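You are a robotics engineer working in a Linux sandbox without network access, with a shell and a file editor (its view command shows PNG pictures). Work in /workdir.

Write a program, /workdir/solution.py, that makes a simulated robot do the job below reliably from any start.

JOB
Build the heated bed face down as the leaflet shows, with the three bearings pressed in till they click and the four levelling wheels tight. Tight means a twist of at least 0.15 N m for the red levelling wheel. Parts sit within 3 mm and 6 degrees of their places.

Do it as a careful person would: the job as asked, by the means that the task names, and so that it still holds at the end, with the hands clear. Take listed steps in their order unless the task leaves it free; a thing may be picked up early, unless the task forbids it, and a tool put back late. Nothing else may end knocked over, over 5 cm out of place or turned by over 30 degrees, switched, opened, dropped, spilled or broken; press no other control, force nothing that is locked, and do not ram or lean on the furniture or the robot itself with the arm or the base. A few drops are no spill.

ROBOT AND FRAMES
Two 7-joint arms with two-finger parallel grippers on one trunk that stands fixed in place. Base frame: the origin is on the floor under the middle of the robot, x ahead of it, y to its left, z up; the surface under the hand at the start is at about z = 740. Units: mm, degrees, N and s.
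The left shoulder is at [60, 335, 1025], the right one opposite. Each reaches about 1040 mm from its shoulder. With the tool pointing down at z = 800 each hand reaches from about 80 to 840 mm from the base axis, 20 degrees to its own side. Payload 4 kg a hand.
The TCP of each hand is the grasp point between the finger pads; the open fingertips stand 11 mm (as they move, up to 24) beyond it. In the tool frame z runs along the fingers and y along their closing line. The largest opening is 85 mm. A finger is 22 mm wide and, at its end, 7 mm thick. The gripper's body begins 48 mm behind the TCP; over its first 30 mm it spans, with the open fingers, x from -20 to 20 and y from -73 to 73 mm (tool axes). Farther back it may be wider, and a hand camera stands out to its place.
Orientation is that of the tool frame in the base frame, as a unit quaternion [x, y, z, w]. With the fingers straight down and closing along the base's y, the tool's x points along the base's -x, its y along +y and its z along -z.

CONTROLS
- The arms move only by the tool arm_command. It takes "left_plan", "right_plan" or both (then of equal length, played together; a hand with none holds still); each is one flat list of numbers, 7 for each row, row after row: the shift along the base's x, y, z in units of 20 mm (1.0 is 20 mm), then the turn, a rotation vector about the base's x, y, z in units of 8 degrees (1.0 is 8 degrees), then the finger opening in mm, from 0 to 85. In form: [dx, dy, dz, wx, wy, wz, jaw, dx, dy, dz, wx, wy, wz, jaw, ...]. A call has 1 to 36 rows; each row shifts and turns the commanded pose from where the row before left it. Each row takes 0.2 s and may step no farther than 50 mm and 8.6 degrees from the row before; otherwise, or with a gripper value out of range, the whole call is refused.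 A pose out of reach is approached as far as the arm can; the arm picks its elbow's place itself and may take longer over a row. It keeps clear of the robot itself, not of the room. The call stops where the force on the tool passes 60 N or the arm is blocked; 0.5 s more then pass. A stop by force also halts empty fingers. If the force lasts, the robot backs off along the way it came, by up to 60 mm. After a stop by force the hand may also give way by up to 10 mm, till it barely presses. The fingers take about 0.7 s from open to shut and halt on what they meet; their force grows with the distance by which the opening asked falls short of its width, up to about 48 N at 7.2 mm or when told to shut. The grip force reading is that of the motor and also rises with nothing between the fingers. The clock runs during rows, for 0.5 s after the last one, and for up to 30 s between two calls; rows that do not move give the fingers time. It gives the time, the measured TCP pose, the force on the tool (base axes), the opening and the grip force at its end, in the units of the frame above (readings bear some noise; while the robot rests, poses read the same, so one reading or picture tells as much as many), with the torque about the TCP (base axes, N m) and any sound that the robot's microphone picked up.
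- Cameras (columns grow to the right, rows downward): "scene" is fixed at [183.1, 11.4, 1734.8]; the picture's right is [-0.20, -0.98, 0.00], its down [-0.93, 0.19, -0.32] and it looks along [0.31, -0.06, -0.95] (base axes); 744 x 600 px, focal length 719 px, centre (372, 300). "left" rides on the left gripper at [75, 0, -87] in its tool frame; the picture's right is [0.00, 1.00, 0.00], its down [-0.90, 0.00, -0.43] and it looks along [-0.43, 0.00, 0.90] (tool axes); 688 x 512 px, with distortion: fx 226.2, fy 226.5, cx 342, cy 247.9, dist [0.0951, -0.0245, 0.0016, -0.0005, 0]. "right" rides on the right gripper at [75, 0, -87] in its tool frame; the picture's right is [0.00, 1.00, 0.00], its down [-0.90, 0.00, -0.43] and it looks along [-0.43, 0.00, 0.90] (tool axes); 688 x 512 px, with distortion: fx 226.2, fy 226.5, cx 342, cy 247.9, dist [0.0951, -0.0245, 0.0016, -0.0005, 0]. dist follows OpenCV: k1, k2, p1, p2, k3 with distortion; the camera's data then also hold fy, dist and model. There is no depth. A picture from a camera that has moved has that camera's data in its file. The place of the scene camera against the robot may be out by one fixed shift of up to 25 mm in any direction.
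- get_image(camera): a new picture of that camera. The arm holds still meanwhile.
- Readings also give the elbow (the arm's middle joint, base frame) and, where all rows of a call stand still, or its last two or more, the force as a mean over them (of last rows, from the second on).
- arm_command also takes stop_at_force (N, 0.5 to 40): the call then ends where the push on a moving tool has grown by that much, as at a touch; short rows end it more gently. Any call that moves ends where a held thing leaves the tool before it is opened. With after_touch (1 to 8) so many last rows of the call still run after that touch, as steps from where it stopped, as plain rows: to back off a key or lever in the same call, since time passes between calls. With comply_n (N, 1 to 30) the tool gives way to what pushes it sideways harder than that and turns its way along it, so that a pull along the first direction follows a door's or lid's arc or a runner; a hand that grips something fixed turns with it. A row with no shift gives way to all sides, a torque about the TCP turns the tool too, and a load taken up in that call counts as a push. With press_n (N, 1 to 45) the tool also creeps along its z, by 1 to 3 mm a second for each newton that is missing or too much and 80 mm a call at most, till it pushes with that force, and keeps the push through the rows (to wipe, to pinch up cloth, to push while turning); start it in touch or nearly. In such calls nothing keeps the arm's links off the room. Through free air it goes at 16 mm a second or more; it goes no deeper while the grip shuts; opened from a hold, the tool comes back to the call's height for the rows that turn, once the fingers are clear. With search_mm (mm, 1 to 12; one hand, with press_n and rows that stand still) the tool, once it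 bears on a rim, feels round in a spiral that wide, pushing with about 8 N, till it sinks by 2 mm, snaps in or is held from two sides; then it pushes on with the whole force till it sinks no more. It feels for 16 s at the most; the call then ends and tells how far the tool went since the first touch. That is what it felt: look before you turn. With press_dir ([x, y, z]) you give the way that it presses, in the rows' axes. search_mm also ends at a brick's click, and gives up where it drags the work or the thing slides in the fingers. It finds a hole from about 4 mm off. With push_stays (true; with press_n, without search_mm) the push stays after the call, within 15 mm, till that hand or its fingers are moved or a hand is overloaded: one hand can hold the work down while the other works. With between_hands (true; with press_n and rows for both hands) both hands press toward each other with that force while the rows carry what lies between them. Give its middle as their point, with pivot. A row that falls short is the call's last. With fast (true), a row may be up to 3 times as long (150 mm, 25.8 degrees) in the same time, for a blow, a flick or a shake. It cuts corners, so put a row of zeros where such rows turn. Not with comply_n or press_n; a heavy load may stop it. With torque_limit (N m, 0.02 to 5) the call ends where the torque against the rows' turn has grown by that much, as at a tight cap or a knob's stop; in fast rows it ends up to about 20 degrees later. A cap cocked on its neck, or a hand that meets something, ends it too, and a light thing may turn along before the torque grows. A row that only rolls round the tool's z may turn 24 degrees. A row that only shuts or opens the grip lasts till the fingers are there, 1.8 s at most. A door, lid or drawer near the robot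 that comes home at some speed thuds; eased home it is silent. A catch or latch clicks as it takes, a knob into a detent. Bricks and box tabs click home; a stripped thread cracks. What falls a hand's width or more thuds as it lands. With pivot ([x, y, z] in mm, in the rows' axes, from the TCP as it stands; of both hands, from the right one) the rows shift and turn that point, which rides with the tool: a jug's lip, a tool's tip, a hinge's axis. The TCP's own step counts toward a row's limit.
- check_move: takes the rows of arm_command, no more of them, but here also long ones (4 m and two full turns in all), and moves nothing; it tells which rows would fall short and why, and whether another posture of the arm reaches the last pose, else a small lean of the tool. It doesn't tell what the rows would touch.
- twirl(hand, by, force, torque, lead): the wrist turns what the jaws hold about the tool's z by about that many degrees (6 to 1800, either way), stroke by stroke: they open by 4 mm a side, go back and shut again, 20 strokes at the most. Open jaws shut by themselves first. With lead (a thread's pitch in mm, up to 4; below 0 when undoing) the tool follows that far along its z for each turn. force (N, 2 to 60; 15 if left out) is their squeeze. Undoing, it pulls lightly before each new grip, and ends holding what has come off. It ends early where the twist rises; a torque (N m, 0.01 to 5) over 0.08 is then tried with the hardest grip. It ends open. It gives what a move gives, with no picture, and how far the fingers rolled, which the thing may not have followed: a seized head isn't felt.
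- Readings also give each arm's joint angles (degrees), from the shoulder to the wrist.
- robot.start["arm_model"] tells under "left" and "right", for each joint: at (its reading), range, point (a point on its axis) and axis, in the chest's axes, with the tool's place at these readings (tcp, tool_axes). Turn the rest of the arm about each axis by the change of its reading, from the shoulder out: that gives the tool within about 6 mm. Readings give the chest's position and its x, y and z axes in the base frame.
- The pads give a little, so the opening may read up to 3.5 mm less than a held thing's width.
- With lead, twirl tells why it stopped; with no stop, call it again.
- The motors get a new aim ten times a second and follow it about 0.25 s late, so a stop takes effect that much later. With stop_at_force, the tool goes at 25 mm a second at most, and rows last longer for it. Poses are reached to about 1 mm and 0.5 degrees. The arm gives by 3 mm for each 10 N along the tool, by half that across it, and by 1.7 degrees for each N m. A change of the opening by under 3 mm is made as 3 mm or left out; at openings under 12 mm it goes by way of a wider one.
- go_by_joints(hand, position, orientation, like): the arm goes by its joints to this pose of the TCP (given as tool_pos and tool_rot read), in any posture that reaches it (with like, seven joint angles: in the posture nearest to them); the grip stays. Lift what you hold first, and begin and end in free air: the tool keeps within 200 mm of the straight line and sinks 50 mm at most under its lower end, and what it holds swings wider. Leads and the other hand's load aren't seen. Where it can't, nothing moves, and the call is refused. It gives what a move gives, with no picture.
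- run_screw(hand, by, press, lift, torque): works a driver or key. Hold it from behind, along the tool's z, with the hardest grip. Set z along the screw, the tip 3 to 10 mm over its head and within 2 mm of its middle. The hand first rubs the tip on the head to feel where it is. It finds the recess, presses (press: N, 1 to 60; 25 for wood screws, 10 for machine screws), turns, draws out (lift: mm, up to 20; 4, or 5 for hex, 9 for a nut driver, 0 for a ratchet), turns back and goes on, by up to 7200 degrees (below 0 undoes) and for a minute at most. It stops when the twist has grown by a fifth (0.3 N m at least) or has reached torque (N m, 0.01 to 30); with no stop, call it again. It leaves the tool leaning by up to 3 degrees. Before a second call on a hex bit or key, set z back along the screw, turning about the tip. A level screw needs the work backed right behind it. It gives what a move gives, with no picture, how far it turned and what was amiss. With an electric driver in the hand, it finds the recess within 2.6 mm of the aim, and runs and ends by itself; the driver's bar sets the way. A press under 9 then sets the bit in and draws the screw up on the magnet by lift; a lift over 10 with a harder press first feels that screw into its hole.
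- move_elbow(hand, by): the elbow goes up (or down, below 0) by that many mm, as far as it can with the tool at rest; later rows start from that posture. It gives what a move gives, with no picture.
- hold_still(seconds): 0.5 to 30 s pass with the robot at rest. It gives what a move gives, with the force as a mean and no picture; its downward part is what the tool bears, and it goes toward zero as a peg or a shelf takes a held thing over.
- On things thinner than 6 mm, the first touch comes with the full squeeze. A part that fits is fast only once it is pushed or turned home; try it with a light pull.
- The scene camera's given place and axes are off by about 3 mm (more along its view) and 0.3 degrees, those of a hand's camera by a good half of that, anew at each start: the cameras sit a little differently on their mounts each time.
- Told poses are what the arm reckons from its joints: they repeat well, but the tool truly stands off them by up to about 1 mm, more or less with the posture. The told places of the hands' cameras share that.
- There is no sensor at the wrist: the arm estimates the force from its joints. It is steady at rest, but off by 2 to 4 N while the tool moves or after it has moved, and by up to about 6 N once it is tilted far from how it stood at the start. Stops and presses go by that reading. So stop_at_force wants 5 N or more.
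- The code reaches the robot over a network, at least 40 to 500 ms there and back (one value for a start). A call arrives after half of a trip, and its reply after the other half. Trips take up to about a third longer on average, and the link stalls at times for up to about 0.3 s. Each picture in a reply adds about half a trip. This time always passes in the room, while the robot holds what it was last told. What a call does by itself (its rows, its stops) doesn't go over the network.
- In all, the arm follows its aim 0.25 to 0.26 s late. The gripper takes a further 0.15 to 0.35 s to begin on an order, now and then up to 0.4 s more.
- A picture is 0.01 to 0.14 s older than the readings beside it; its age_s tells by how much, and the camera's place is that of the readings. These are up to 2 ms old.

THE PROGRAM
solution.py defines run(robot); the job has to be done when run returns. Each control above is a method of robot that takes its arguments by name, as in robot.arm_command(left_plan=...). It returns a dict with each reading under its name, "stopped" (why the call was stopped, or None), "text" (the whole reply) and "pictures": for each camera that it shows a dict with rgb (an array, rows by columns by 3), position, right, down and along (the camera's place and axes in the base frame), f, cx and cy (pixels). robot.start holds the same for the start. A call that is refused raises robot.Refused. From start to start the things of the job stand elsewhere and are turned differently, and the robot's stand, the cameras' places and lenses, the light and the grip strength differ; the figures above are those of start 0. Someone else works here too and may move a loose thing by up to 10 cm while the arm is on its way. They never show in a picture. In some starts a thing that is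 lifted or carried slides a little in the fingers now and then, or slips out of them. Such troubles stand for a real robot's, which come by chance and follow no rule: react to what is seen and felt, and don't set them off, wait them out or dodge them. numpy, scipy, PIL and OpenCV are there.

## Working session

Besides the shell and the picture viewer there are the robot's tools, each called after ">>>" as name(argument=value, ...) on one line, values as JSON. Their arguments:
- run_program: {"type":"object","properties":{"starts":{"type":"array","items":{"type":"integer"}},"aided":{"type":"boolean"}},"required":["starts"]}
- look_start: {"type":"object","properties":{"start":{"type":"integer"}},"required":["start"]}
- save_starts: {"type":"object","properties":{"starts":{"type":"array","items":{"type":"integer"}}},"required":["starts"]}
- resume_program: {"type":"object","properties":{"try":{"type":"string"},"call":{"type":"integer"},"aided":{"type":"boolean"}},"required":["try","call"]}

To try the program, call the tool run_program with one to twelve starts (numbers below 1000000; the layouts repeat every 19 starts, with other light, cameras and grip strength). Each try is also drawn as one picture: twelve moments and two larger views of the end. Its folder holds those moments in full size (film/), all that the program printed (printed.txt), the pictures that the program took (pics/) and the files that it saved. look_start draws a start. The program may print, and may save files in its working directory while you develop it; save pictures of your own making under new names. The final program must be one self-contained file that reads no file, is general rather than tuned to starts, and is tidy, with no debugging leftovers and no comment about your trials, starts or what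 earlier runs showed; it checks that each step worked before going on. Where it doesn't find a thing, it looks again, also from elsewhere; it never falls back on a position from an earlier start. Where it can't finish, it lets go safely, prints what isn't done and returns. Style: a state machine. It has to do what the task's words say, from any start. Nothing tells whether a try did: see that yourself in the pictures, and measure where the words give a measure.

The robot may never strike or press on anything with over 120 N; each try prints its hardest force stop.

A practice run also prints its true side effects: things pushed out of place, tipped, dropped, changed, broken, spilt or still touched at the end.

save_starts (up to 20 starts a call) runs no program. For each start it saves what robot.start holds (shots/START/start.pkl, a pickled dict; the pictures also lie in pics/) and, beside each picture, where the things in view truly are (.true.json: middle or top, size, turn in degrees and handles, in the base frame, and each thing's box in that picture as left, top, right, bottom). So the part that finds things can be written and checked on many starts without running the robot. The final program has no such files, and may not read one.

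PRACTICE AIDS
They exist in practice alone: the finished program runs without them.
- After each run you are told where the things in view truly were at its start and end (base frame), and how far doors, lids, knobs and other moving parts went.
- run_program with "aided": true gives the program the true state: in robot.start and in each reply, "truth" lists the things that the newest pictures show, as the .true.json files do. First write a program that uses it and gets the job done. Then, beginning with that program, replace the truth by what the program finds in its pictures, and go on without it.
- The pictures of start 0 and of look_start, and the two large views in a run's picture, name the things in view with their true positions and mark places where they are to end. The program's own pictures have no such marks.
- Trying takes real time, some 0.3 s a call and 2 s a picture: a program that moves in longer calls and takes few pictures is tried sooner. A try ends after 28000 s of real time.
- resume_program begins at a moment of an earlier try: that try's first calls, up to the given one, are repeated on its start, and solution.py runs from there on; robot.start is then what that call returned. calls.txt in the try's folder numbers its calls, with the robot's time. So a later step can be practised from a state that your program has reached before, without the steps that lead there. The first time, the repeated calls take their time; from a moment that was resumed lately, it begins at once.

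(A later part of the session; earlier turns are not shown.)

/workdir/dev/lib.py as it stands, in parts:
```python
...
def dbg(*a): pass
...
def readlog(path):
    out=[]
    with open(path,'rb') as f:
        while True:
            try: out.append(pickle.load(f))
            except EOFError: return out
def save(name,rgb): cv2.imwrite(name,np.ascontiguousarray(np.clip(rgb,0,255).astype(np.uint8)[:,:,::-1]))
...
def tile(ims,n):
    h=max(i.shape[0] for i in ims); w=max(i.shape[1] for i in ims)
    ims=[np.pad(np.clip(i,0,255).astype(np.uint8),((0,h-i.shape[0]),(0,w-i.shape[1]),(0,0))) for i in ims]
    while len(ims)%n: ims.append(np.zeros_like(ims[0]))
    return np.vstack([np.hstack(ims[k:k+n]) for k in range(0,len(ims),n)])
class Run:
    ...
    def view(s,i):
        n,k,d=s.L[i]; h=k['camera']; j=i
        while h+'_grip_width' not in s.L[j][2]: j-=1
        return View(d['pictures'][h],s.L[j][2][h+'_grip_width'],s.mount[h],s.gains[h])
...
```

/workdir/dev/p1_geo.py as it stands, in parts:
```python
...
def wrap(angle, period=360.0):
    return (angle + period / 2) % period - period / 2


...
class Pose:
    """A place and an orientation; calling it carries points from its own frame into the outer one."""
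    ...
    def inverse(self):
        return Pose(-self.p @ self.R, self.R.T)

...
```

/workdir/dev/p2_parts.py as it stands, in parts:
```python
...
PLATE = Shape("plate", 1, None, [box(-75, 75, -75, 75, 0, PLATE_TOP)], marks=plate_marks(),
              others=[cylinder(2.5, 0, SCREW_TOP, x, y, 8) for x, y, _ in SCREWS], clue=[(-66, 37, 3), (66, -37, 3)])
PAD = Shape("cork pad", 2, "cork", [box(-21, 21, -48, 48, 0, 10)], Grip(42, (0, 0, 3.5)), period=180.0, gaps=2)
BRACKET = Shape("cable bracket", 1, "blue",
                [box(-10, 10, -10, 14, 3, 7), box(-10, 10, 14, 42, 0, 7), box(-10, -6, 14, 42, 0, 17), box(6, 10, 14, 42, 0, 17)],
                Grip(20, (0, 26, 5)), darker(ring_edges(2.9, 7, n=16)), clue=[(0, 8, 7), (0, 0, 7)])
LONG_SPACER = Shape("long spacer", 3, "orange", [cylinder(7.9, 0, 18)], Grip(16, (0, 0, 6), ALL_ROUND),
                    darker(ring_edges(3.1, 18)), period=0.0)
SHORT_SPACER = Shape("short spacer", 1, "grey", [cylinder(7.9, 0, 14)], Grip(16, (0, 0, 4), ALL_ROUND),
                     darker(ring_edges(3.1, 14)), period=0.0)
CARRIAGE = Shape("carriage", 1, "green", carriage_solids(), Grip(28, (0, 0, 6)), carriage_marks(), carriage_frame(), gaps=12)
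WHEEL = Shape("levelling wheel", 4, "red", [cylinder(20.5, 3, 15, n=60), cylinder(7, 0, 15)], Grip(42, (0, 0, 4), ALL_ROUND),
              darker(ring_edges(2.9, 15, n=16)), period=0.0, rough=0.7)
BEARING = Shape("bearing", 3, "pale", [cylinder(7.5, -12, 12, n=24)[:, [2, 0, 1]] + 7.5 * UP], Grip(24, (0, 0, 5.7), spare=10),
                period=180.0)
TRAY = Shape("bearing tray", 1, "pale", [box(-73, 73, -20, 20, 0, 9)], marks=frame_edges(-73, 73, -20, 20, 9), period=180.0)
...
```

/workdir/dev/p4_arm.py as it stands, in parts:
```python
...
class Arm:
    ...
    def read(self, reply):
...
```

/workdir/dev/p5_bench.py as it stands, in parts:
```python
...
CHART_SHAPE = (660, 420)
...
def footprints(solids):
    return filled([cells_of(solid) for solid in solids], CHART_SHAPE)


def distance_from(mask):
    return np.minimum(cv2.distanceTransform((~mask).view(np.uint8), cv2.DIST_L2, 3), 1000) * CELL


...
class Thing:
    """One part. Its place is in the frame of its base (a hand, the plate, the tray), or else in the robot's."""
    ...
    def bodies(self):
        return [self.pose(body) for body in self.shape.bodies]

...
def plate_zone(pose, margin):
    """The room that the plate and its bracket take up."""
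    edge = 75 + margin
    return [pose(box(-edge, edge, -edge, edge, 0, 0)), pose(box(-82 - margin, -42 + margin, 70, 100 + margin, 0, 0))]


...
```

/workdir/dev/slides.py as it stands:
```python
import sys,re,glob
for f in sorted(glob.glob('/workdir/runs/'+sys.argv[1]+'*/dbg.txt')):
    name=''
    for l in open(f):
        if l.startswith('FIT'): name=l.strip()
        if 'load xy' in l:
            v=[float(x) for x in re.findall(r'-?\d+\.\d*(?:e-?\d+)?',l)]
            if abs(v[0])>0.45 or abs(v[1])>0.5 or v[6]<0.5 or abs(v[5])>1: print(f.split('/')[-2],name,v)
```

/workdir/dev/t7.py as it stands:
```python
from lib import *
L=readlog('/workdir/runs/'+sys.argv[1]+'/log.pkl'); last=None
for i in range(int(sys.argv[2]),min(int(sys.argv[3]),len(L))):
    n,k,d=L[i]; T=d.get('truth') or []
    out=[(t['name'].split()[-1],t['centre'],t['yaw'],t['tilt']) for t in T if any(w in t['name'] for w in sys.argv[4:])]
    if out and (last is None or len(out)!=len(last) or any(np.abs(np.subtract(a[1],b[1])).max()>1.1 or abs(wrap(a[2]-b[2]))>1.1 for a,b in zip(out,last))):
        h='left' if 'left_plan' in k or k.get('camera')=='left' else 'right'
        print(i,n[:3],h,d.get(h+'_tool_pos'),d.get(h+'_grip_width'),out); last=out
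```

```bash
cd /workdir/runs; for s in 8 12; do echo "=== $s"; grep -v -E "look|load xy|^  plate" 019_start$s/dbg.txt | awk '/lay_pads/{f=1} /hang_bracket/{f=0} f' | cut -c1-170 | grep -v "arm_command"; done; echo == 11; grep -v look 019_start11/dbg.txt | sed -n 15,32p | cut -c1-200
```

```text
=== 8
== lay_pads call 42 t=90.3
PICK cork pad left [548.39 -19.4  740.  ] grasp 90 0 0 0
  found cork pad [550.04 -20.21 740.  ] shift [ 1.65 -0.82 -0.  ] yaw 84.9
  grip w 42.0 held [-0.27  1.27 25.48] [-0.26  0.02 25.48] turn [-0.    0.   -0.35] sup 1.00
FIT cork pad [30.  0.  3.] left
  probe [0. 0.] miss [0.18 0.18] [0.58 0.28] left 2.83 of 2.6 F [-0.7  0.3  4.3]
  probe [0. 0.] miss [0.14 0.3 ] [0.34 0.2 ] left 2.65 of 2.6 F [ 0.5 -1.5  3.1]
  probe [0.8 0. ] miss [-0.91 -0.15] [-0.61 -0.55] left 3.04 of 2.6 F [-0.4 -0.7  1.1]
  probe [-0.8  0. ] miss [0.81 0.76] [1.01 0.36] left 3.10 of 2.6 F [-0.9 -0.8  1.3]
  probe [0.4  0.69] miss [-0.05 -0.67] [-0.25 -0.77] left 2.83 of 2.6 F [ 0.4 -2.3  1.8]
  probe [-0.4  -0.69] miss [-0.25  0.6 ] [-0.05  0.7 ] left 3.03 of 2.6 F [0.5 0.7 1.1]
  probe [-0.4   0.69] miss [ 0.44 -0.38] [ 0.94 -0.88] left 3.13 of 2.6 F [-0.2 -0.4  2. ]
  probe [ 0.4  -0.69] miss [-0.14  0.7 ] [0.06 0.5 ] left 3.06 of 2.6 F [-2.2 -1.5  7.5]
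  probe [1.6 0. ] miss [-1.83 -0.01] [-1.63 -0.41] left 2.88 of 2.6 F [-1.  -0.5  2. ]
  probe [-1.6  0. ] miss [1.67 0.24] [ 2.27 -0.36] left 2.80 of 2.6 F [-0.8 -0.6  1.7]
  probe [1.13 1.13] miss [-0.58 -1.36] [-0.48 -1.56] left 3.10 of 2.6 F [-0.8 -0.2  1.9]
  probe [-1.13 -1.13] miss [0.95 1.47] [1.45 1.57] left 3.39 of 2.6 F [-0.6 -0.7  1.3]
  probe [0.  1.6] miss [-0.17 -1.63] [ 0.43 -2.13] left 2.88 of 2.6 F [1.  0.3 2. ]
  probe [-0.  -1.6] miss [-0.22  1.62] [0.18 1.62] left 5.80 of 2.6 F [ 0.1 -0.2  2.3]
  probe [-1.13  1.13] miss [ 0.77 -0.86] [ 1.37 -1.06] left 2.68 of 2.6 F [-0.8 -1.5  1.7]
  probe [ 1.13 -1.13] miss [-1.5   0.93] [-0.9   0.63] left 2.53 of 2.6 F [ 0.  -0.5  5.6]
SETBACK the cork pad does not find its seat
== recover call 133 t=185.4
PUT DOWN cork pad [670.22 270.03 765.48] 183.43672121903649
  down [ 0.21 -0.12  2.94]
STOCK [] [('bearing tray', [488.0, 310.0]), ('bearing', [489.0, 260.0]), ('bearing', [488.0, 310.0]), ('bearing', [487.0, 360.0]), ('carriage', [639.0, 376.0]), ('cork pa
== lay_pads call 149 t=212.7
PICK cork pad right [ 376.39 -105.31  740.  ] grasp -90 0 0 0
  found cork pad [ 376.67 -106.08  740.  ] shift [ 0.29 -0.77 -0.  ] yaw -0.8
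  grip w 42.0 held [-0.03  0.19 25.1 ] [ 0.26 -0.03 25.1 ] turn [0.   0.   0.19] sup 0.94
FIT cork pad [-30.   0.   3.] right
  probe [0. 0.] miss [0.2  0.11] [-0.3   0.41] left 0.60 of 2.6 F [0.7 0.1 3.4]
  check [ 0.16 -0.18 -0.  ] skew 0.0 sup 0.82 match 0.99
== lay_pads call 168 t=246.9
PICK cork pad left [670.63 271.31 740.  ] grasp -90 0 0 0
  found cork pad [670.62 270.64 740.  ] shift [-0.01 -0.67 -0.  ] yaw 93.5
  grip w 42.0 held [-0.48 -0.04 26.59] [-0.03 -0.01 26.59] turn [-0.    0.    0.13] sup 0.94
FIT cork pad [30.  0.  3.] left
  probe [0. 0.] miss [0.35 0.46] [-0.35  0.56] left -0.00 of 2.6 F [0.3 0.  1.5]
  check [0.13 0.37 0.  ] skew 0.2 sup 0.74 match 0.99
== lay_pads call 188 t=280.0
=== 12
== lay_pads call 44 t=124.7
PICK cork pad right [ 716.11 -187.06  740.  ] grasp -90 0 0 0
  found cork pad [ 716.51 -186.45  740.  ] shift [ 0.41  0.61 -0.  ] yaw 39.2
  grip w 42.0 held [-0.42 -0.68 25.56] [ 1.51 -0.08 25.56] turn [ 0.    0.   -0.07] sup 0.97
FIT cork pad [30.  0.  3.] right
  probe [0. 0.] miss [-0.17 -0.7 ] [-0.87 -0.6 ] left 4.71 of 2.6 F [ 0.1 -0.9  3. ]
  probe [0. 0.] miss [-0.6  -0.45] [-1.1  -0.85] left 4.70 of 2.6 F [-0.4 -1.   1.3]
  probe [0.8 0. ] miss [-0.91 -0.05] [-0.71 -0.15] left 3.18 of 2.6 F [-0.7 -1.8  7. ]
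  probe [-0.8  0. ] miss [ 0.82 -0.59] [ 0.72 -0.59] left 4.62 of 2.6 F [-0.7  0.4 -0.2]
  probe [0.4  0.69] miss [ 0.01 -0.18] [ 0.41 -0.48] left 3.72 of 2.6 F [-1.1 -1.5  0.6]
  probe [-0.4  -0.69] miss [0.32 0.39] [1.22 1.09] left 3.13 of 2.6 F [-1.7 -1.6  6.2]
  probe [-0.4   0.69] miss [ 0.25 -0.48] [0.55 0.12] left 4.37 of 2.6 F [-0.1 -1.1  6.1]
  probe [ 0.4  -0.69] miss [-0.18  0.72] [-0.18  0.92] left 3.36 of 2.6 F [ 1.1 -2.   1.1]
  probe [1.6 0. ] miss [-2.27  0.64] [-2.07  0.74] left 3.33 of 2.6 F [ 0.  -1.2  1.5]
  probe [-1.6  0. ] miss [ 1.84 -0.55] [ 1.64 -0.95] left 4.33 of 2.6 F [0.5 0.  2.1]
  probe [1.13 1.13] miss [-1.25 -0.83] [-0.95 -1.03] left 3.00 of 2.6 F [-0.3 -0.5  2.3]
  probe [-1.13 -1.13] miss [1.16 0.92] [0.76 1.22] left 4.15 of 2.6 F [-0.7 -1.2  1. ]
  probe [0.  1.6] miss [-0.1  -1.53] [-0.1  -1.43] left 4.34 of 2.6 F [-0.3  0.8  3. ]
  probe [-0.  -1.6] miss [0.34 1.22] [0.74 1.22] left 4.19 of 2.6 F [-0.9  0.1  0.9]
  probe [-1.13  1.13] miss [ 1.08 -1.33] [ 1.18 -0.83] left 3.92 of 2.6 F [-1.9 -0.2  1.7]
  probe [ 1.13 -1.13] miss [-0.56  1.45] [-0.26  1.45] left 3.51 of 2.6 F [-1.6  0.2  7.2]
SETBACK the cork pad does not find its seat
== recover call 141 t=255.5
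PUT DOWN cork pad [460.33 -30.2  765.56] -195.28801188848246
  down [0.24 0.21 3.2 ]
STOCK [] [('bearing tray', [412.0, 285.0]), ('bearing', [401.0, 236.0]), ('bearing', [412.0, 285.0]), ('bearing', [424.0, 334.0]), ('carriage', [591.0, 424.0]), ('cork pa
== lay_pads call 158 t=293.5
PICK cork pad right [462.41 -29.98 740.  ] grasp 90 0 0 0
  found cork pad [461.9  -30.27 740.  ] shift [-0.51 -0.29 -0.  ] yaw -105.2
  grip w 42.0 held [-0.17 -0.39 25.64] [-0.51 -0.11 25.64] turn [-0.   -0.    0.12] sup 0.95
FIT cork pad [-30.   0.   3.] right
  probe [0. 0.] miss [ 0.09 -0.03] [-0.21 -0.13] left -0.08 of 2.6 F [-1.2  1.3  0.9]
  check [ 0.51 -0.5   0.  ] skew 0.1 sup 0.74 match 0.99
== lay_pads call 177 t=331.1
PICK cork pad right [696.6   -7.69 740.  ] grasp -90 10 0 0
  found cork pad [696.35  -7.24 740.  ] shift [-0.25  0.45 -0.  ] yaw 2.0
SETBACK the fingers met something over the cork pad
== recover call 181 t=340.7
STOCK [] [('bearing tray', [412.0, 285.0]), ('bearing', [401.0, 236.0]), ('bearing', [412.0, 285.0]), ('bearing', [424.0, 334.0]), ('carriage', [591.0, 424.0]), ('cork pa
== lay_pads call 192 t=364.6
PICK cork pad right [717.52 -59.93 740.  ] grasp -90 10 0 0
  found cork pad [716.73 -59.42 740.  ] shift [-0.79  0.51 -0.  ] yaw 2.3
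PUT DOWN cork pad [ 670.44 -112.98  766.34] -87.80440594934947
  down [ 0.43 -0.32  0.1 ]
== lay_pads call 204 t=395.2
PICK cork pad right [ 670.47 -110.36  740.  ] grasp -90 0 0 0
  found cork pad [ 670.75 -109.6   740.  ] shift [ 0.28  0.76 -0.  ] yaw 2.2
  grip w 42.0 held [ 0.35  0.04 26.12] [ 0.46 -0.08 26.12] turn [ 0.   -0.   -0.13] sup 0.94
FIT cork pad [30.  0.  3.] right
  probe [0. 0.] miss [0.3  0.07] [ 0.2  -0.23] left 0.10 of 2.6 F [ 1.1 -0.3  0.8]
  check [ 0.64 -0.35  0.  ] skew 0.2 sup 0.86 match 0.98
== lay_pads call 223 t=421.6
== 11
  plate [590.71  17.68 740.18] moved [ 1.09 -2.29  0.18] yaw -85.76 0.02 sup 1.00 450 [0.05 0.04 0.13 0.06]
  plate [593.29  17.82 740.59] moved [2.58 0.14 0.59] yaw -85.77 -0.01 sup 1.00 444 [0.05 0.04 0.09 0.05]
  plate [593.99  20.11 740.31] moved [0.7  2.29 0.31] yaw -85.79 -0.02 sup 1.00 486 [0.06 0.04 0.12 0.05]
MOUNT left [ 0.08 -1.99  0.34  0.04 -0.17  0.11] [591.85  19.56 740.  ] -85.88807555958061 0.9973958333333334
== lay_pads call 33 t=73.8
PICK cork pad left [ 527.86 -138.98  740.  ] grasp 90 0 0 0
  found cork pad [ 526.48 -139.18  740.  ] shift [-1.38 -0.19 -0.  ] yaw 26.8
SETBACK the fingers did not close on the cork pad
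== recover call 39 t=87.3
STOCK [] [('bearing tray', [471.0, 243.0]), ('bearing', [472.0, 193.0]), ('bearing', [471.0, 243.0]), ('bearing', [469.0, 293.0]), ('carriage', [609.0, 222.0]), ('cork pad', [616.0, -144.0]), ('cork p
== lay_pads call 49 t=106.2
PICK cork pad right [ 615.7  -143.93  740.  ] grasp -90 0 0 0
  found cork pad [ 615.34 -144.87  740.  ] shift [-0.36 -0.93 -0.  ] yaw 26.5
  grip w 42.0 held [-0.66  0.48 25.02] [-0.88  0.13 25.02] turn [0.  0.  0.2] sup 0.94
FIT cork pad [30.  0.  3.] right
  load xy (array([ 0.03, -0.  ,  0.  ]), array([ 0.  ,  0.  , -0.04]), 0.98) (array([-0.28, -0.01,  0.6 ]), array([ 0.06, -0.11, -0.04]), 0.98)
  plate [592.37  19.79 740.49] moved [0.58 0.2  0.49] yaw -85.93 0.02 sup 0.99 231 [0.05 0.07 0.12 0.06]
  probe [0. 0.] miss [ 0.17 -0.08] [ 0.17 -0.18] left 0.35 of 2.6 F [ 1.2 -2.2  1.1]
```

```bash
cd /workdir/dev; cat > inhand.py <<'EOF'
from lib import *
# inhand.py RUN lo hi name : truth of the named thing in the tool frame
L=readlog('/workdir/runs/'+sys.argv[1]+'/log.pkl'); last={}
for i in range(int(sys.argv[2]),min(int(sys.argv[3]),len(L))):
    n,k,d=L[i]; T=d.get('truth') or []
    h='left' if 'left_plan' in k or k.get('camera')=='left' else 'right'
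    if h+'_tool_pos' in d: last[h]=(Pose(d[h+'_tool_pos'],Rotation.from_quat(d[h+'_tool_rot']).as_matrix()),d[h+'_grip_width'])
    if h not in last: continue
    P,w=last[h]
    c=[t for t in T if sys.argv[4] in t['name']]
    if not c: print(i,n[:3],h,P.p,w,'-'); continue
    t=min(c,key=lambda t:np.linalg.norm(np.array(t['centre'])-P.p))
    print(i,n[:3],h,P.p,w,t['centre'],P.inverse()(t['centre']),'yaw',t['yaw'],round(wrap(t['yaw']-P.yaw),1),'tilt',t['tilt'])
EOF
python3 inhand.py 019_start8 44 62 cork; grep -v look ../runs/019_start8/dbg.txt | awk '/lay_pads/{f=1} f' | grep "load xy" | head -3; python3 inhand.py 019_start12 46 62 cork;  grep -v look ../runs/019_start12/dbg.txt | awk '/lay_pads/{f=1} f' | grep "load xy" | head -3; python3 inhand.py 019_start4 56 76 cork; python3 slides.py 019 | awk '{k=$1 $2 $3 $4 $5 $6 $7; if(c[k]++<2) print}'
```

```text
45 arm left [550.1 -19.5 807.2] 56.4 [550.0, -20.0, 745.0] [ 0.19  0.5  62.2 ] yaw 85.0 90.3 tilt 0
46 arm left [549.7 -19.5 764.6] 56.4 [550.0, -20.0, 745.0] [ 0.3   0.47 19.6 ] yaw 85.0 89.8 tilt 0
47 arm left [550.2 -18.9 765.3] 42.0 [550.0, -19.0, 745.0] [-0.23  0.12 20.3 ] yaw 85.0 89.9 tilt 0
48 get left [550.2 -18.9 765.3] 42.0 [550.0, -19.0, 745.0] [-0.23  0.12 20.3 ] yaw 85.0 89.9 tilt 0
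49 arm left [550.2 -19.2 822.1] 42.0 [550.0, -20.0, 802.0] [-0.17  0.82 20.1 ] yaw 85.0 89.9 tilt 0
50 arm left [568.4 139.2 822.1] 42.0 [568.0, 139.0, 799.0] [-0.51  0.17 23.1 ] yaw 94.0 90.1 tilt 0
51 arm left [568.9 139.8 781.5] 42.0 [569.0, 139.0, 758.0] [-0.   0.8 23.5] yaw 94.0 90.1 tilt 0
52 get left [568.9 139.8 781.5] 42.0 [569.0, 139.0, 758.0] [-0.   0.8 23.5] yaw 94.0 90.1 tilt 0
53 arm left [569.1 138.8 772.5] 42.0 [569.0, 139.0, 749.0] [-0.18 -0.21 23.5 ] yaw 94.0 90.1 tilt 0
54 arm left [569.5 138.9 771.6] 42.0 [569.0, 139.0, 748.0] [-0.49 -0.13 23.6 ] yaw 94.0 90.1 tilt 0
55 arm left [568.5 139.2 782.9] 42.0 [569.0, 139.0, 759.0] [ 0.39  0.23 23.9 ] yaw 94.0 90.1 tilt 0
56 get left [568.5 139.2 782.9] 42.0 [569.0, 139.0, 760.0] [ 0.39  0.23 22.9 ] yaw 94.0 90.1 tilt 0
57 arm left [569.3 138.9 772.3] 42.0 [569.0, 139.0, 749.0] [-0.39 -0.12 23.3 ] yaw 94.0 90.1 tilt 0
58 arm left [569.5 138.8 771.3] 42.0 [569.0, 139.0, 748.0] [-0.53 -0.24 23.3 ] yaw 94.0 90.1 tilt 0
59 arm left [569.2 138.8 782.7] 42.0 [569.0, 139.0, 759.0] [-0.28 -0.22 23.7 ] yaw 94.0 90.1 tilt 0
60 get left [569.2 138.8 782.7] 42.0 [569.0, 139.0, 759.0] [-0.28 -0.22 23.7 ] yaw 94.0 90.1 tilt 0
61 arm left [568.  138.6 772.3] 42.0 [568.0, 138.0, 749.0] [-0.09  0.6  23.3 ] yaw 94.0 90.1 tilt 0
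  load xy (array([1.42, 0.01, 0.  ]), array([0.  , 0.  , 0.22]), 0.72) (array([ 0.31, -0.08,  2.24]), array([ 0.07, -0.96,  0.14]), 0.89)
  load xy (array([1.36, 0.  , 0.  ]), array([ 0.  , -0.  ,  0.21]), 0.71) (array([ 0.24, -0.  ,  2.9 ]), array([0.17, 0.18, 0.22]), 0.95)
  load xy (array([1.52, 0.  , 0.  ]), array([-0.  ,  0.  ,  0.16]), 0.87) (array([ 0.32, -0.03,  2.41]), array([ 0.12, -0.34,  0.21]), 0.98)
47 arm right [ 718.3 -185.4  807.1] 56.4 [716.0, -185.0, 745.0] [ 1.77 -1.52 62.1 ] yaw -141.0 89.6 tilt 0
48 arm right [ 717.4 -185.   765. ] 56.0 [716.0, -185.0, 745.0] [ 0.85 -1.06 20.  ] yaw -141.0 89.6 tilt 0
49 arm right [ 717.4 -185.   765.4] 42.0 [716.0, -184.0, 745.0] [ 1.62 -0.43 20.4 ] yaw -141.0 89.6 tilt 0
50 get right [ 717.4 -185.   765.4] 42.0 [716.0, -184.0, 745.0] [ 1.62 -0.43 20.4 ] yaw -141.0 89.6 tilt 0
51 arm right [ 717.8 -184.7  821.5] 42.0 [717.0, -183.0, 801.0] [ 1.78  0.48 20.5 ] yaw -141.0 89.6 tilt 0
52 arm right [526.7  80.8 821.5] 42.0 [528.0, 81.0, 797.0] [ 1.18 -0.65 24.5 ] yaw 74.0 90.1 tilt 1
53 arm right [526.9  80.3 782. ] 42.0 [528.0, 80.0, 758.0] [ 1.09 -0.06 24.  ] yaw 74.0 90.0 tilt 1
54 get right [526.9  80.3 782. ] 42.0 [528.0, 80.0, 758.0] [ 1.09 -0.06 24.  ] yaw 74.0 90.0 tilt 1
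55 arm right [526.6  81.  774. ] 42.0 [528.0, 81.0, 750.0] [ 1.24 -0.47 24.  ] yaw 74.0 90.0 tilt 1
56 arm right [526.9  80.2 774.1] 42.0 [528.0, 80.0, 750.0] [ 0.96 -0.14 24.11] yaw 74.0 90.0 tilt 1
57 arm right [526.9  79.8 774.1] 42.0 [528.0, 79.0, 750.0] [ 1.13  0.44 24.11] yaw 74.0 89.9 tilt 1
58 arm right [526.2  79.3 774.1] 42.0 [528.0, 79.0, 750.0] [ 1.66 -0.28 24.11] yaw 74.0 90.0 tilt 1
59 arm right [525.5  79.4 773.4] 42.0 [527.0, 79.0, 750.0] [ 1.4  -0.11 23.41] yaw 74.0 90.2 tilt 2
60 arm right [525.7  80.  783.1] 42.0 [527.0, 80.0, 759.0] [ 1.25 -0.36 24.1 ] yaw 74.0 90.2 tilt 1
61 get right [525.7  80.  783.1] 42.0 [527.0, 80.0, 759.0] [ 1.25 -0.36 24.1 ] yaw 74.0 90.2 tilt 1
  load xy (array([1.79, 0.25, 0.  ]), array([-0.  ,  0.  ,  0.14]), 0.5) (array([ 0.17, -0.05,  3.92]), array([-0.03, -1.11, -0.35]), 0.83)
  load xy (array([1.11, 0.03, 0.  ]), array([-0.  ,  0.  , -0.12]), 0.69) (array([0.2 , 0.03, 3.36]), array([ 0.1 ,  1.67, -0.14]), 0.97)
  load xy (array([ 1.04, -0.05,  0.  ]), array([0.  , 0.  , 0.04]), 0.6) (array([0.22, 0.05, 3.46]), array([-0.03,  2.03, -0.14]), 0.98)
57 arm right [ 743.1 -309.5  808.4] 56.4 [743.0, -308.0, 745.0] [ 1.27  1.   63.4 ] yaw 40.0 -89.9 tilt 0
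58 arm right [ 743.2 -309.3  765.8] 56.4 [743.0, -308.0, 745.0] [ 1.14  0.72 20.8 ] yaw 40.0 -89.9 tilt 0
59 arm right [ 743.2 -309.6  766.4] 42.0 [742.0, -308.0, 745.0] [ 2.02  0.14 21.4 ] yaw 40.0 -89.8 tilt 0
60 get right [ 743.2 -309.6  766.4] 42.0 [742.0, -308.0, 745.0] [ 2.02  0.14 21.4 ] yaw 40.0 -89.8 tilt 0
61 arm right [ 743.3 -309.5  822.3] 42.0 [742.0, -308.0, 801.0] [ 2.   0.  21.3] yaw 40.0 -89.8 tilt 0
62 arm right [610.2 -82.  821.8] 42.0 [611.0, -84.0, 800.0] [ 2.14  0.16 21.8 ] yaw -156.0 -90.5 tilt 0
63 arm right [611.1 -82.3 784.1] 42.0 [612.0, -84.0, 763.0] [ 1.93 -0.02 21.1 ] yaw -156.0 -90.5 tilt 0
64 get right [611.1 -82.3 784.1] 42.0 [612.0, -84.0, 763.0] [ 1.93 -0.02 21.1 ] yaw -156.0 -90.5 tilt 0
65 arm right [611.2 -81.8 774.8] 42.0 [612.0, -84.0, 751.0] [ 2.28  0.28 23.8 ] yaw -155.0 -89.5 tilt 0
66 arm right [611.2 -81.8 774.8] 42.0 [612.0, -84.0, 751.0] [ 2.25  0.24 23.81] yaw -155.0 -89.5 tilt 0
67 arm right [611.7 -81.5 774.7] 42.0 [613.0, -84.0, 751.0] [ 2.71 -0.14 23.71] yaw -156.0 -90.4 tilt 0
68 arm right [611.9 -81.5 773. ] 42.0 [613.0, -83.0, 749.0] [ 1.71 -0.38 24.01] yaw -156.0 -90.2 tilt 2
69 arm right [611.4 -81.5 783.1] 42.0 [613.0, -83.0, 760.0] [ 2.09 -0.82 23.09] yaw -156.0 -90.4 tilt 1
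70 get right [611.4 -81.5 783.1] 42.0 [613.0, -83.0, 760.0] [ 2.09 -0.82 23.09] yaw -156.0 -90.4 tilt 1
71 arm right [611.3 -81.5 773.5] 42.0 [612.0, -83.0, 750.0] [ 1.75  0.03 23.49] yaw -156.0 -90.2 tilt 1
72 arm right [611.3 -81.3 773.5] 42.0 [612.0, -83.0, 750.0] [ 1.9   0.07 23.49] yaw -156.0 -90.2 tilt 1
73 arm right [612.7 -82.2 773.7] 42.0 [614.0, -84.0, 750.0] [ 2.24 -0.43 23.69] yaw -156.0 -90.2 tilt 1
74 arm right [612.1 -80.8 773.8] 42.0 [613.0, -83.0, 750.0] [ 2.44  0.1  23.79] yaw -156.0 -90.2 tilt 1
75 arm right [612.4 -81.4 771.3] 42.0 [613.0, -83.0, 748.0] [ 1.92  0.19 23.28] yaw -156.0 -90.2 tilt 0
019_start12 FIT cork pad [30.  0.  3.] right [1.79, 0.25, 0.0, -0.0, 0.0, 0.14, 0.5, 0.17, -0.05, 3.92, -0.03, -1.11, -0.35, 0.83]
019_start12 FIT cork pad [30.  0.  3.] right [1.11, 0.03, 0.0, -0.0, 0.0, -0.12, 0.69, 0.2, 0.03, 3.36, 0.1, 1.67, -0.14, 0.97]
019_start12 FIT levelling wheel [62. 62. 27.] left [0.47, -0.03, 0.0, 0.0, 0.0, -0.07, 0.79, -2.17, -0.16, 3.44, 0.27, 1.28, -0.14, 0.86]
019_start12 FIT levelling wheel [-62. -62.  27.] left [0.47, -0.12, 0.0, 0.0, -0.0, -0.34, 0.81, -1.89, -0.24, 3.08, 0.26, 0.04, -0.23, 0.85]
019_start4 FIT cork pad [-30.   0.   3.] right [0.74, 0.08, 0.0, 0.0, 0.0, -0.07, 0.86, 0.35, 0.12, 0.73, 0.06, 0.39, -0.11, 0.89]
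019_start4 FIT cork pad [-30.   0.   3.] right [0.71, 0.03, 0.0, -0.0, 0.0, -0.04, 0.87, 0.19, 0.06, 0.97, -0.06, -0.1, -0.06, 0.9]
019_start4 FIT levelling wheel [ 62. -62.  27.] right [-0.63, -0.03, 0.0, -0.0, 0.0, -0.12, 0.72, -2.77, 0.01, 2.74, -0.23, 1.61, 0.12, 0.81]
019_start8 FIT cork pad [30.  0.  3.] left [1.42, 0.01, 0.0, 0.0, 0.0, 0.22, 0.72, 0.31, -0.08, 2.24, 0.07, -0.96, 0.14, 0.89]
019_start8 FIT cork pad [30.  0.  3.] left [1.36, 0.0, 0.0, 0.0, -0.0, 0.21, 0.71, 0.24, -0.0, 2.9, 0.17, 0.18, 0.22, 0.95]
```

```bash
cd /workdir/dev; cat > slides2.py <<'EOF'
from lib import *
# all in-hand changes of carried things, from the truth
for run in sorted(glob.glob('/workdir/runs/'+sys.argv[1]+'*/log.pkl')):
    L=readlog(run); st={'left':None,'right':None}; n_carry=0
    for i,(n,k,d) in enumerate(L):
        if n!='arm_command' or not d.get('truth'): continue
        h='left' if 'left_plan' in k else 'right'
        P=Pose(d[h+'_tool_pos'],Rotation.from_quat(d[h+'_tool_rot']).as_matrix()); w=d[h+'_grip_width']; jaw=k[h+'_plan'][6]
        T=[t for t in d['truth'] if 'plate' not in t['name']]
        if st[h] is None:
            if w>jaw+5 and d[h+'_grip_force']>15 and len(k[h+'_plan'])==7:
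                t=min(T,key=lambda t:np.linalg.norm(np.array(t['centre'])-P([0,0,20])))
                if t['centre'][2]<760: st[h]=[t['name'],P.inverse()(t['centre']),wrap(t['yaw']-P.yaw),t['tilt'],i,jaw]; n_carry+=1
            continue
        name,p0,y0,t0,i0,j0=st[h]
        if abs(jaw-j0)>1: st[h]=None; continue
        c=[t for t in T if t['name']==name]
        if not c: continue
        t=min(c,key=lambda t:np.linalg.norm(np.array(t['centre'])-P(p0))); p=P.inverse()(t['centre'])
        if np.abs(p-p0).max()>1.8 and 'press_n' not in k:
            print(run.split('/')[-2],i,'(+%d)'%(i-i0),h,name,'shift',p-p0,'dyaw %.1f'%wrap(t['yaw']-P.yaw-y0),'tilt',t0,t['tilt'],'tooltilt %.0f'%(180-P.tilt),'w',w,'z',P.p[2],'rows',len(k[h+'_plan'])//7, t['centre'])
            st[h][1]=p
            if np.linalg.norm(p-p0)>15: st[h]=None
    print(run.split('/')[-2],'carries',n_carry)
EOF
python3 slides2.py 01[6-9]
```

```text
016_start0 carries 19
016_start17 319 (+4) right red levelling wheel shift [ 0.94 -1.98  0.9 ] dyaw 0.1 tilt 0 1 tooltilt 0 w 41.6 z 808.1 rows 1 [477.0, -38.0, 790.0]
016_start17 carries 17
016_start5 281 (+2) left bed carriage shift [-0.3  -0.94 53.7 ] dyaw 0.0 tilt 0 0 tooltilt 0 w 19.7 z 822.2 rows 3 [695.0, 158.0, 751.0]
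016_start5 carries 21
016_start9 126 (+3) left cable bracket shift [ 2.03 -1.96 -0.47] dyaw -0.6 tilt 0 0 tooltilt 0 w 20.0 z 822.5 rows 29 [684.0, 100.0, 801.0]
016_start9 166 (+6) left long spacer shift [-0.15 -1.85 -0.1 ] dyaw -0.4 tilt 0 0 tooltilt 0 w 14.4 z 809.4 rows 1 [537.0, -9.0, 789.0]
016_start9 239 (+3) left bed carriage shift [ 0.34 -2.01  0.29] dyaw -0.1 tilt 0 0 tooltilt 0 w 28.1 z 822.1 rows 18 [604.0, 46.0, 803.0]
016_start9 281 (+4) left linear bearing shift [ 1.97 -0.8  -0.41] dyaw 0.0 tilt 11 11 tooltilt 0 w 24.1 z 810.6 rows 1 [633.0, 64.0, 789.0]
016_start9 carries 19
017_start17 carries 0
018_start1 70 (+9) right cork pad shift [2.1  0.11 0.19] dyaw 0.6 tilt 0 0 tooltilt 0 w 42.1 z 769.4 rows 5 [543.0, -82.0, 748.0]
018_start1 82 (+3) right cork pad shift [2.29 1.1  0.59] dyaw 0.0 tilt 0 0 tooltilt 0 w 42.1 z 821.8 rows 26 [575.0, -29.0, 802.0]
018_start1 135 (+4) right long spacer shift [ 2.04 -0.25 -0.3 ] dyaw -0.0 tilt 0 0 tooltilt 0 w 14.0 z 812.7 rows 1 [537.0, 28.0, 792.0]
018_start1 333 (+7) right red levelling wheel shift [-2.06 -1.43  0.6 ] dyaw -0.4 tilt 0 0 tooltilt 0 w 40.7 z 805.2 rows 1 [578.0, -140.0, 787.0]
018_start1 carries 16
018_start2 carries 19
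018_start3 carries 16
018_start9 140 (+6) left cable bracket shift [ 1.01 -1.96 -0.62] dyaw -0.8 tilt 0 0 tooltilt 0 w 20.0 z 806.3 rows 1 [688.0, 86.0, 785.0]
018_start9 156 (+4) left long spacer shift [-2.21  0.45  0.59] dyaw -0.2 tilt 0 0 tooltilt 0 w 14.1 z 813.7 rows 1 [551.0, 111.0, 792.0]
018_start9 303 (+4) left linear bearing shift [ 1.21 -2.23 -0.59] dyaw 0.4 tilt 11 11 tooltilt 0 w 24.1 z 810.2 rows 1 [629.0, 57.0, 789.0]
018_start9 carries 15
019_start10 carries 3
019_start11 carries 16
019_start12 52 (+3) right cork pad shift [-0.44 -0.22  4.09] dyaw 0.5 tilt 0 1 tooltilt 0 w 42.0 z 821.5 rows 22 [528.0, 81.0, 797.0]
019_start12 133 (+84) right cork pad shift [-0.2   0.25 -1.8 ] dyaw 0.1 tilt 0 2 tooltilt 0 w 42.0 z 772.7 rows 2 [530.0, 77.0, 750.0]
019_start12 carries 17
019_start3 carries 16
019_start4 65 (+6) right cork pad shift [0.26 0.13 2.41] dyaw 0.3 tilt 0 0 tooltilt 0 w 42.0 z 774.8 rows 2 [612.0, -84.0, 751.0]
019_start4 443 (+2) right red levelling wheel shift [  2.99 -11.39  57.29] dyaw -5.0 tilt 0 0 tooltilt 0 w 32.8 z 821.8 rows 3 [607.0, -361.0, 747.0]
019_start4 carries 17
019_start7 169 (+3) left long spacer shift [43.35 17.16 49.08] dyaw 164.0 tilt 0 0 tooltilt 0 w 0.3 z 821.5 rows 13 [540.0, 112.0, 752.0]
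019_start7 carries 9
019_start8 50 (+3) left cork pad shift [-0.27  0.05  2.8 ] dyaw 0.2 tilt 0 0 tooltilt 0 w 42.0 z 822.1 rows 6 [568.0, 139.0, 799.0]
019_start8 carries 17
019_start9 125 (+3) left cable bracket shift [ 1.82 -0.82 -0.47] dyaw 0.1 tilt 0 0 tooltilt 0 w 20.0 z 822.2 rows 28 [685.0, 101.0, 801.0]
019_start9 267 (+4) left linear bearing shift [-2.32  0.59  0.2 ] dyaw -0.7 tilt 11 11 tooltilt 0 w 24.1 z 810.2 rows 1 [582.0, 48.0, 789.0]
019_start9 316 (+3) left linear bearing shift [ 1.11 -1.8  -0.18] dyaw 0.0 tilt 12 11 tooltilt 0 w 24.1 z 822.2 rows 29 [629.0, 18.0, 800.0]
019_start9 carries 19
```

```bash
cd /workdir/dev; grep -v -E "look|load xy|^  plate" ../runs/019_start7/dbg.txt | awk '/stack_spacers/{f=1} f' | cut -c1-250 | sed -n 12,40p; python3 t7.py 019_start7 165 200 "long spacer" | cut -c1-330;  grep -v look ../runs/019_start4/dbg.txt | grep -B8 -A8 "slipped" | cut -c1-250; python3 t7.py 019_start12 176 190 cork "long spacer"| cut -c1-330; grep -A12 "grasp -90 10" ../runs/019_start12/dbg.txt | head -12 | cut -c1-300
```

```text
FIT long spacer [ 62. -62.   3.] left
  probe [0. 0.] miss [ 0.31 -0.08] [0.11 0.12] left 0.02 of 35.0 F [ 1.3 -0.5 -0.7]
  check [-0.13 -0.    0.  ] skew 0.0 sup 0.67 match 0.75
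== stack_spacers call 161 t=283.2
PICK long spacer left [412.36 169.56 740.  ] grasp 210 0 0 0
  found long spacer [412.58 169.31 740.  ] shift [ 0.23 -0.25 -0.  ] yaw -0.0
  grip w 13.6 held [-0.37  0.14 29.54] [-0.61 -0.05 29.54] turn [-0. -0. -0.] sup 0.90
FIT long spacer [62. 62.  3.] left
  #169 t=297.2 arm_command {} l [501.5, 87.4, 821.5] F [0.0, 0.4, -0.5] T [-0.07, 0.27, 0.16] w 0.3 | stopped in row 5 (left hand): the held thing left the tool; the commanded pose is now the measured one
SETBACK the long spacer slipped out of the fingers
== recover call 169 t=297.2
STOCK ['long spacer'] [('bearing tray', [466.0, 255.0]), ('bearing', [468.0, 205.0]), ('bearing', [466.0, 255.0]), ('bearing', [464.0, 305.0]), ('carriage', [601.0, 243.0]), ('long spacer', [501.0, 87.0]), ('short spacer', [494.0, -94.0]), ('levellin
STOCK ['long spacer'] [('bearing tray', [466.0, 255.0]), ('bearing', [468.0, 205.0]), ('bearing', [466.0, 255.0]), ('bearing', [464.0, 305.0]), ('carriage', [601.0, 243.0]), ('long spacer', [501.0, 87.0]), ('short spacer', [493.0, -94.0]), ('levellin
SETBACK not found: long spacer
== recover call 192 t=350.7
STOCK ['long spacer'] [('bearing tray', [466.0, 255.0]), ('bearing', [468.0, 205.0]), ('bearing', [466.0, 255.0]), ('bearing', [464.0, 305.0]), ('carriage', [601.0, 243.0]), ('long spacer', [501.0, 87.0]), ('short spacer', [494.0, -94.0]), ('levellin
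STOCK ['long spacer'] [('bearing tray', [466.0, 255.0]), ('bearing', [468.0, 205.0]), ('bearing', [466.0, 255.0]), ('bearing', [464.0, 305.0]), ('carriage', [601.0, 243.0]), ('long spacer', [501.0, 87.0]), ('short spacer', [493.0, -95.0]), ('levellin
SETBACK not found: long spacer
== recover call 216 t=417.1
STOCK ['long spacer'] [('bearing tray', [466.0, 255.0]), ('bearing', [468.0, 205.0]), ('bearing', [466.0, 255.0]), ('bearing', [464.0, 305.0]), ('carriage', [601.0, 243.0]), ('long spacer', [501.0, 87.0]), ('short spacer', [494.0, -95.0]), ('levellin
STOCK ['long spacer'] [('bearing tray', [466.0, 255.0]), ('bearing', [468.0, 205.0]), ('bearing', [466.0, 255.0]), ('bearing', [464.0, 305.0]), ('carriage', [601.0, 243.0]), ('long spacer', [501.0, 87.0]), ('short spacer', [493.0, -94.0]), ('levellin
SETBACK not found: long spacer
== recover call 240 t=487.1
STOCK ['long spacer'] [('bearing tray', [466.0, 255.0]), ('bearing', [468.0, 206.0]), ('bearing', [466.0, 255.0]), ('bearing', [465.0, 305.0]), ('carriage', [601.0, 243.0]), ('long spacer', [501.0, 87.0]), ('short spacer', [494.0, -95.0]), ('levellin
STOCK ['long spacer'] [('bearing tray', [466.0, 255.0]), ('bearing', [468.0, 206.0]), ('bearing', [466.0, 255.0]), ('bearing', [465.0, 305.0]), ('carriage', [601.0, 243.0]), ('long spacer', [501.0, 87.0]), ('short spacer', [493.0, -95.0]), ('levellin
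SETBACK not found: long spacer
== recover call 264 t=551.7
STOCK ['long spacer'] [('bearing tray', [466.0, 255.0]), ('bearing', [468.0, 205.0]), ('bearing', [466.0, 255.0]), ('bearing', [464.0, 305.0]), ('carriage', [601.0, 243.0]), ('long spacer', [501.0, 87.0]), ('short spacer', [494.0, -94.0]), ('levellin
STOCK ['long spacer'] [('bearing tray', [466.0, 255.0]), ('bearing', [468.0, 205.0]), ('bearing', [466.0, 255.0]), ('bearing', [464.0, 305.0]), ('carriage', [601.0, 243.0]), ('long spacer', [501.0, 87.0]), ('short spacer', [493.0, -94.0]), ('levellin
165 arm left [413.0, 169.7, 769.3] 29.4 [('spacer', [527.0, -11.0, 752.0], -10.0, 0), ('spacer', [413.0, 169.0, 749.0], -151.0, 0), ('spacer', [540.0, 112.0, 752.0], 38.0, 0)]
168 arm left [412.6, 170.1, 822.2] 13.9 [('spacer', [527.0, -11.0, 752.0], -10.0, 0), ('spacer', [412.0, 170.0, 802.0], -151.0, 0), ('spacer', [540.0, 112.0, 752.0], 38.0, 0)]
169 arm left [501.5, 87.4, 821.5] 0.3 [('spacer', [527.0, -11.0, 752.0], -10.0, 0), ('spacer', [450.0, 106.0, 747.0], 133.0, 90), ('spacer', [540.0, 112.0, 752.0], 38.0, 0)]
  probe [0. 0.] miss [0.05 0.32] [0.15 0.32] left 0.60 of 11.0 F [2.3 0.2 3.4]
  plate [584.2  -91.22 739.89] moved [-0.25  0.22 -0.11] yaw -156.11 -0.29 sup 1.00 119 [0.16 0.08 0.96 0.09]
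  check [-0.19  0.19 -0.  ] skew 0.0 sup 0.98 match 0.96
== start_wheels call 436 t=698.3
PICK levelling wheel right [ 619.54 -361.29  740.  ] grasp 270 0 0 0
  found levelling wheel [ 619.42 -362.13  740.  ] shift [-0.12 -0.85 -0.  ] yaw 0.0
  grip w 41.6 held [ 0.14  0.23 25.61] [ 0.25  0.32 25.61] turn [ 0.  0. -0.] sup 0.81
  #443 t=711.3 arm_command {} r [618.2, -363.9, 821.8] F [2.7, 1.0, 0.8] T [-0.08, 0.39, -0.15] w 32.8 | stopped in row 3 (right hand): the held thing left the tool; the commanded pose is now the measured one
SETBACK the levelling wheel slipped out of the fingers
== recover call 443 t=711.3
  plate [584.51 -91.94 739.96] moved [ 0.31 -0.71 -0.04] yaw -156.18 -0.07 sup 1.00 94 [0.47 0.91 0.93 0.29]
  plate [584.9  -91.78 739.67] moved [ 0.7  -0.56 -0.33] yaw -156.15 -0.04 sup 1.00 121 [0.12 0.82 0.85 0.16]
  plate [584.13 -90.77 739.58] moved [-0.07  0.45 -0.42] yaw -156.02 0.09 sup 0.99 108 [0.48 0.4  0.94 0.3 ]
STOCK [] [('bearing tray', [434.0, 192.0]), ('levelling wheel', [608.0, -359.0])]
== start_wheels call 453 t=732.1
PICK levelling wheel right [ 607.93 -359.2   740.  ] grasp 270 0 0 0
  found levelling wheel [ 607.41 -360.07  740.  ] shift [-0.52 -0.87 -0.  ] yaw -0.0
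176 arm right [591.0, 123.0, 821.2] 50.1 [('pad', [697.0, -6.0, 745.0], -178.0, 0), ('pad', [543.0, 136.0, 748.0], 75.0, 0), ('spacer', [621.0, 22.0, 749.0], -157.0, 0), ('spacer', [388.0, -148.0, 749.0], -85.0, 0), ('spacer', [523.0, -90.0, 749.0], -115.0, 0)]
181 arm right [699.2, -10.0, 770.0] 56.4 [('pad', [718.0, -58.0, 745.0], -178.0, 0), ('pad', [543.0, 136.0, 748.0], 75.0, 0), ('spacer', [621.0, 22.0, 749.0], -157.0, 0), ('spacer', [388.0, -148.0, 749.0], -85.0, 0), ('spacer', [523.0, -90.0, 749.0], -115.0, 0)]
PICK cork pad right [696.6   -7.69 740.  ] grasp -90 10 0 0
  #179 look right
  found cork pad [696.35  -7.24 740.  ] shift [-0.25  0.45 -0.  ] yaw 2.0
SETBACK the fingers met something over the cork pad
== recover call 181 t=340.7
  #185 look left
  #187 look left
  #190 look right
  #192 look right
  plate [535.25 108.33 740.72] moved [0.02 1.75 0.72] yaw -105.00 0.06 sup 0.96 338 [0.17 0.19 0.47 0.12]
STOCK [] [('bearing tray', [412.0, 285.0]), ('bearing', [401.0, 236.0]), ('bearing', [412.0, 285.0]), ('bearing', [424.0, 334.0]), ('carriage', [591.0, 424.0]), ('cork pad', [718.0, -60.0]), ('cable bracket', [606.0, -57.0]), ('long spacer', [522.0, -91.0]), ('long spacer', [621.0, 23.0]), ('long sp
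== lay_pads call 192 t=364.6
```

View /workdir/runs/019_start7/film.png

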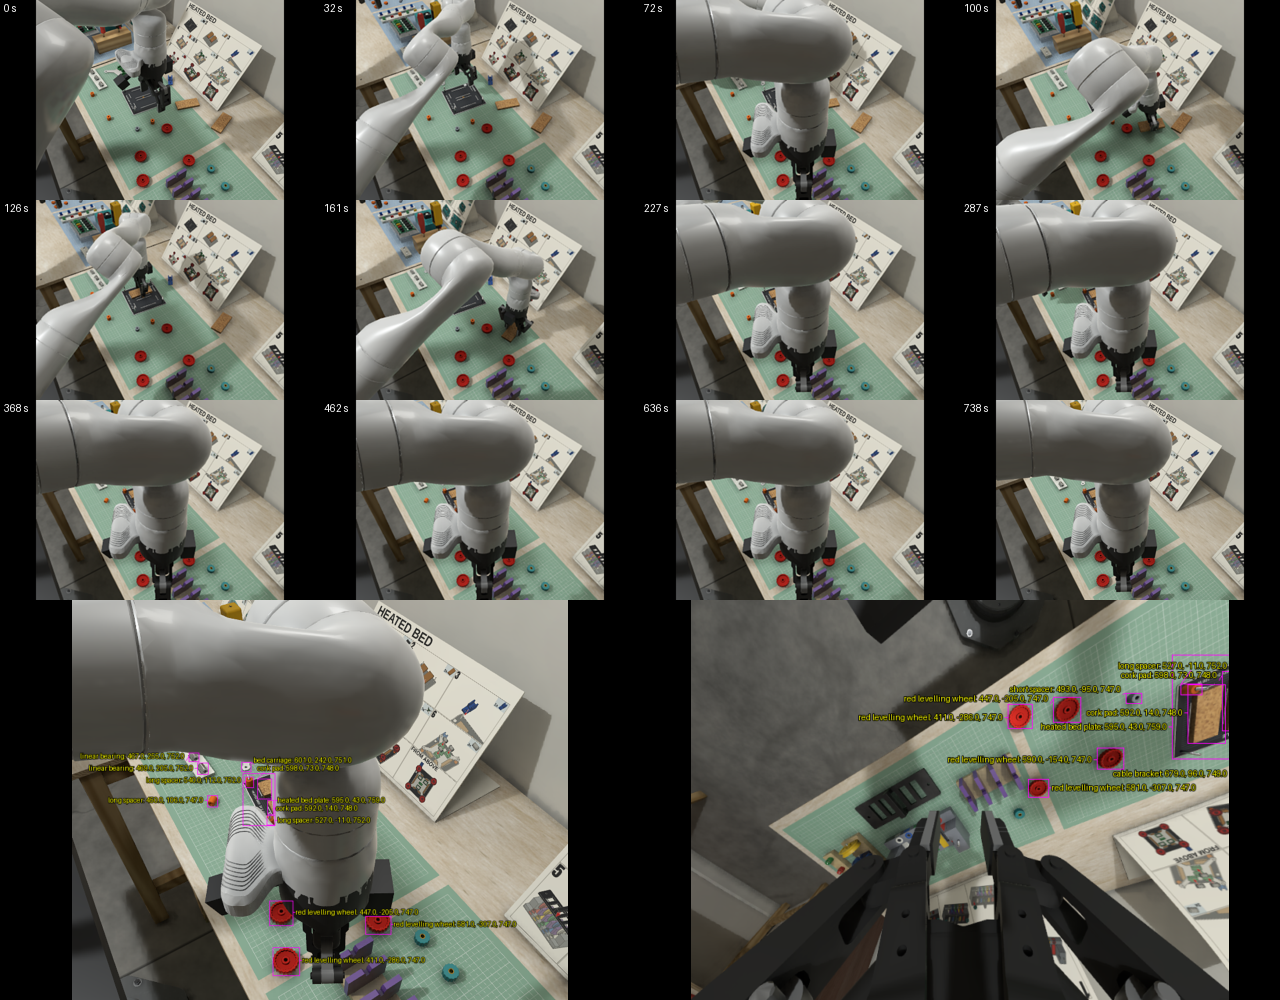

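```bash
cd /workdir/dev; cat > t8.py <<'EOF'
from lib import *
ims=[]
for run in ['019_start3','019_start8','019_start11']:
    R=Run('/workdir/runs/'+run)
    txt=open('/workdir/runs/'+run+'/dbg.txt').read().split('\n')
    import re
    k=[i for i,l in enumerate(txt) if l.startswith('== start_wheels')][0]
    n=[int(re.findall(r'#(\d+)',l)[0]) for l in txt[:k] if 'look' in l][-1]
    v=R.view(n); ims.append(v.rgb[0:400,140:560]*1.2)
    k=[i for i,l in enumerate(txt) if l.startswith('== lower_carriage')][0]
    n=[int(re.findall(r'#(\d+)',l)[0]) for l in txt[:k] if 'look' in l][-1]
    v=R.view(n); ims.append(v.rgb[0:400,140:560]*1.2)
save('/workdir/tmp/a.png',tile(ims[0::2]+ims[1::2],3))
EOF
python3 t8.py
cat > t9.py <<'EOF'
from lib import *
S=pickle.load(open('/workdir/runs/019_start10/states.pkl','rb')); print({k:v[0] for k,v in S.items()})
name,s=S[80]
shapes = [PLATE, PAD, BRACKET, LONG_SPACER, SHORT_SPACER, CARRIAGE, WHEEL, BEARING, TRAY]
mat=np.unpackbits(s['mat'])[:CHART_SHAPE[0] * CHART_SHAPE[1]].reshape(CHART_SHAPE) > 0
T=[Thing(shapes[k],Pose(p,R)) for k,p,R,b in s['things'] if b is None]
taken=footprints([b for t in T for b in t.bodies()])
room=distance_from(taken|footprints(plate_zone(T[0].pose,10))|~mat)
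im=np.dstack([taken*255,mat*120,(room>56)*255]).astype(np.uint8)
save('/workdir/tmp/b.png',im.transpose(1,0,2)[::-1,::-1]); print(room.max(), s['arms'][1])
EOF
python3 t9.py
```

```text
{0: 'start', 2: 'survey', 11: 'make_room', 23: 'make_room', 32: 'calibrate_cameras', 54: 'lay_pads', 56: 'lay_pads', 73: 'lay_pads', 80: 'recover'}
65.40341 {'mount': array([0.82, 1.64, 1.18, 0.11, 0.03, 0.07]), 'gains': array([1.01, 1.  , 1.05]), 'bias': array([1.  , 0.25, 0.28]), 'looks': 11, 'jaw': 34.0, 'parked': False, 'aim': (array([775.38,  52.27, 822.18]), -112.218538424373, array([ 33.36, -13.62,   0.  ]))}
```

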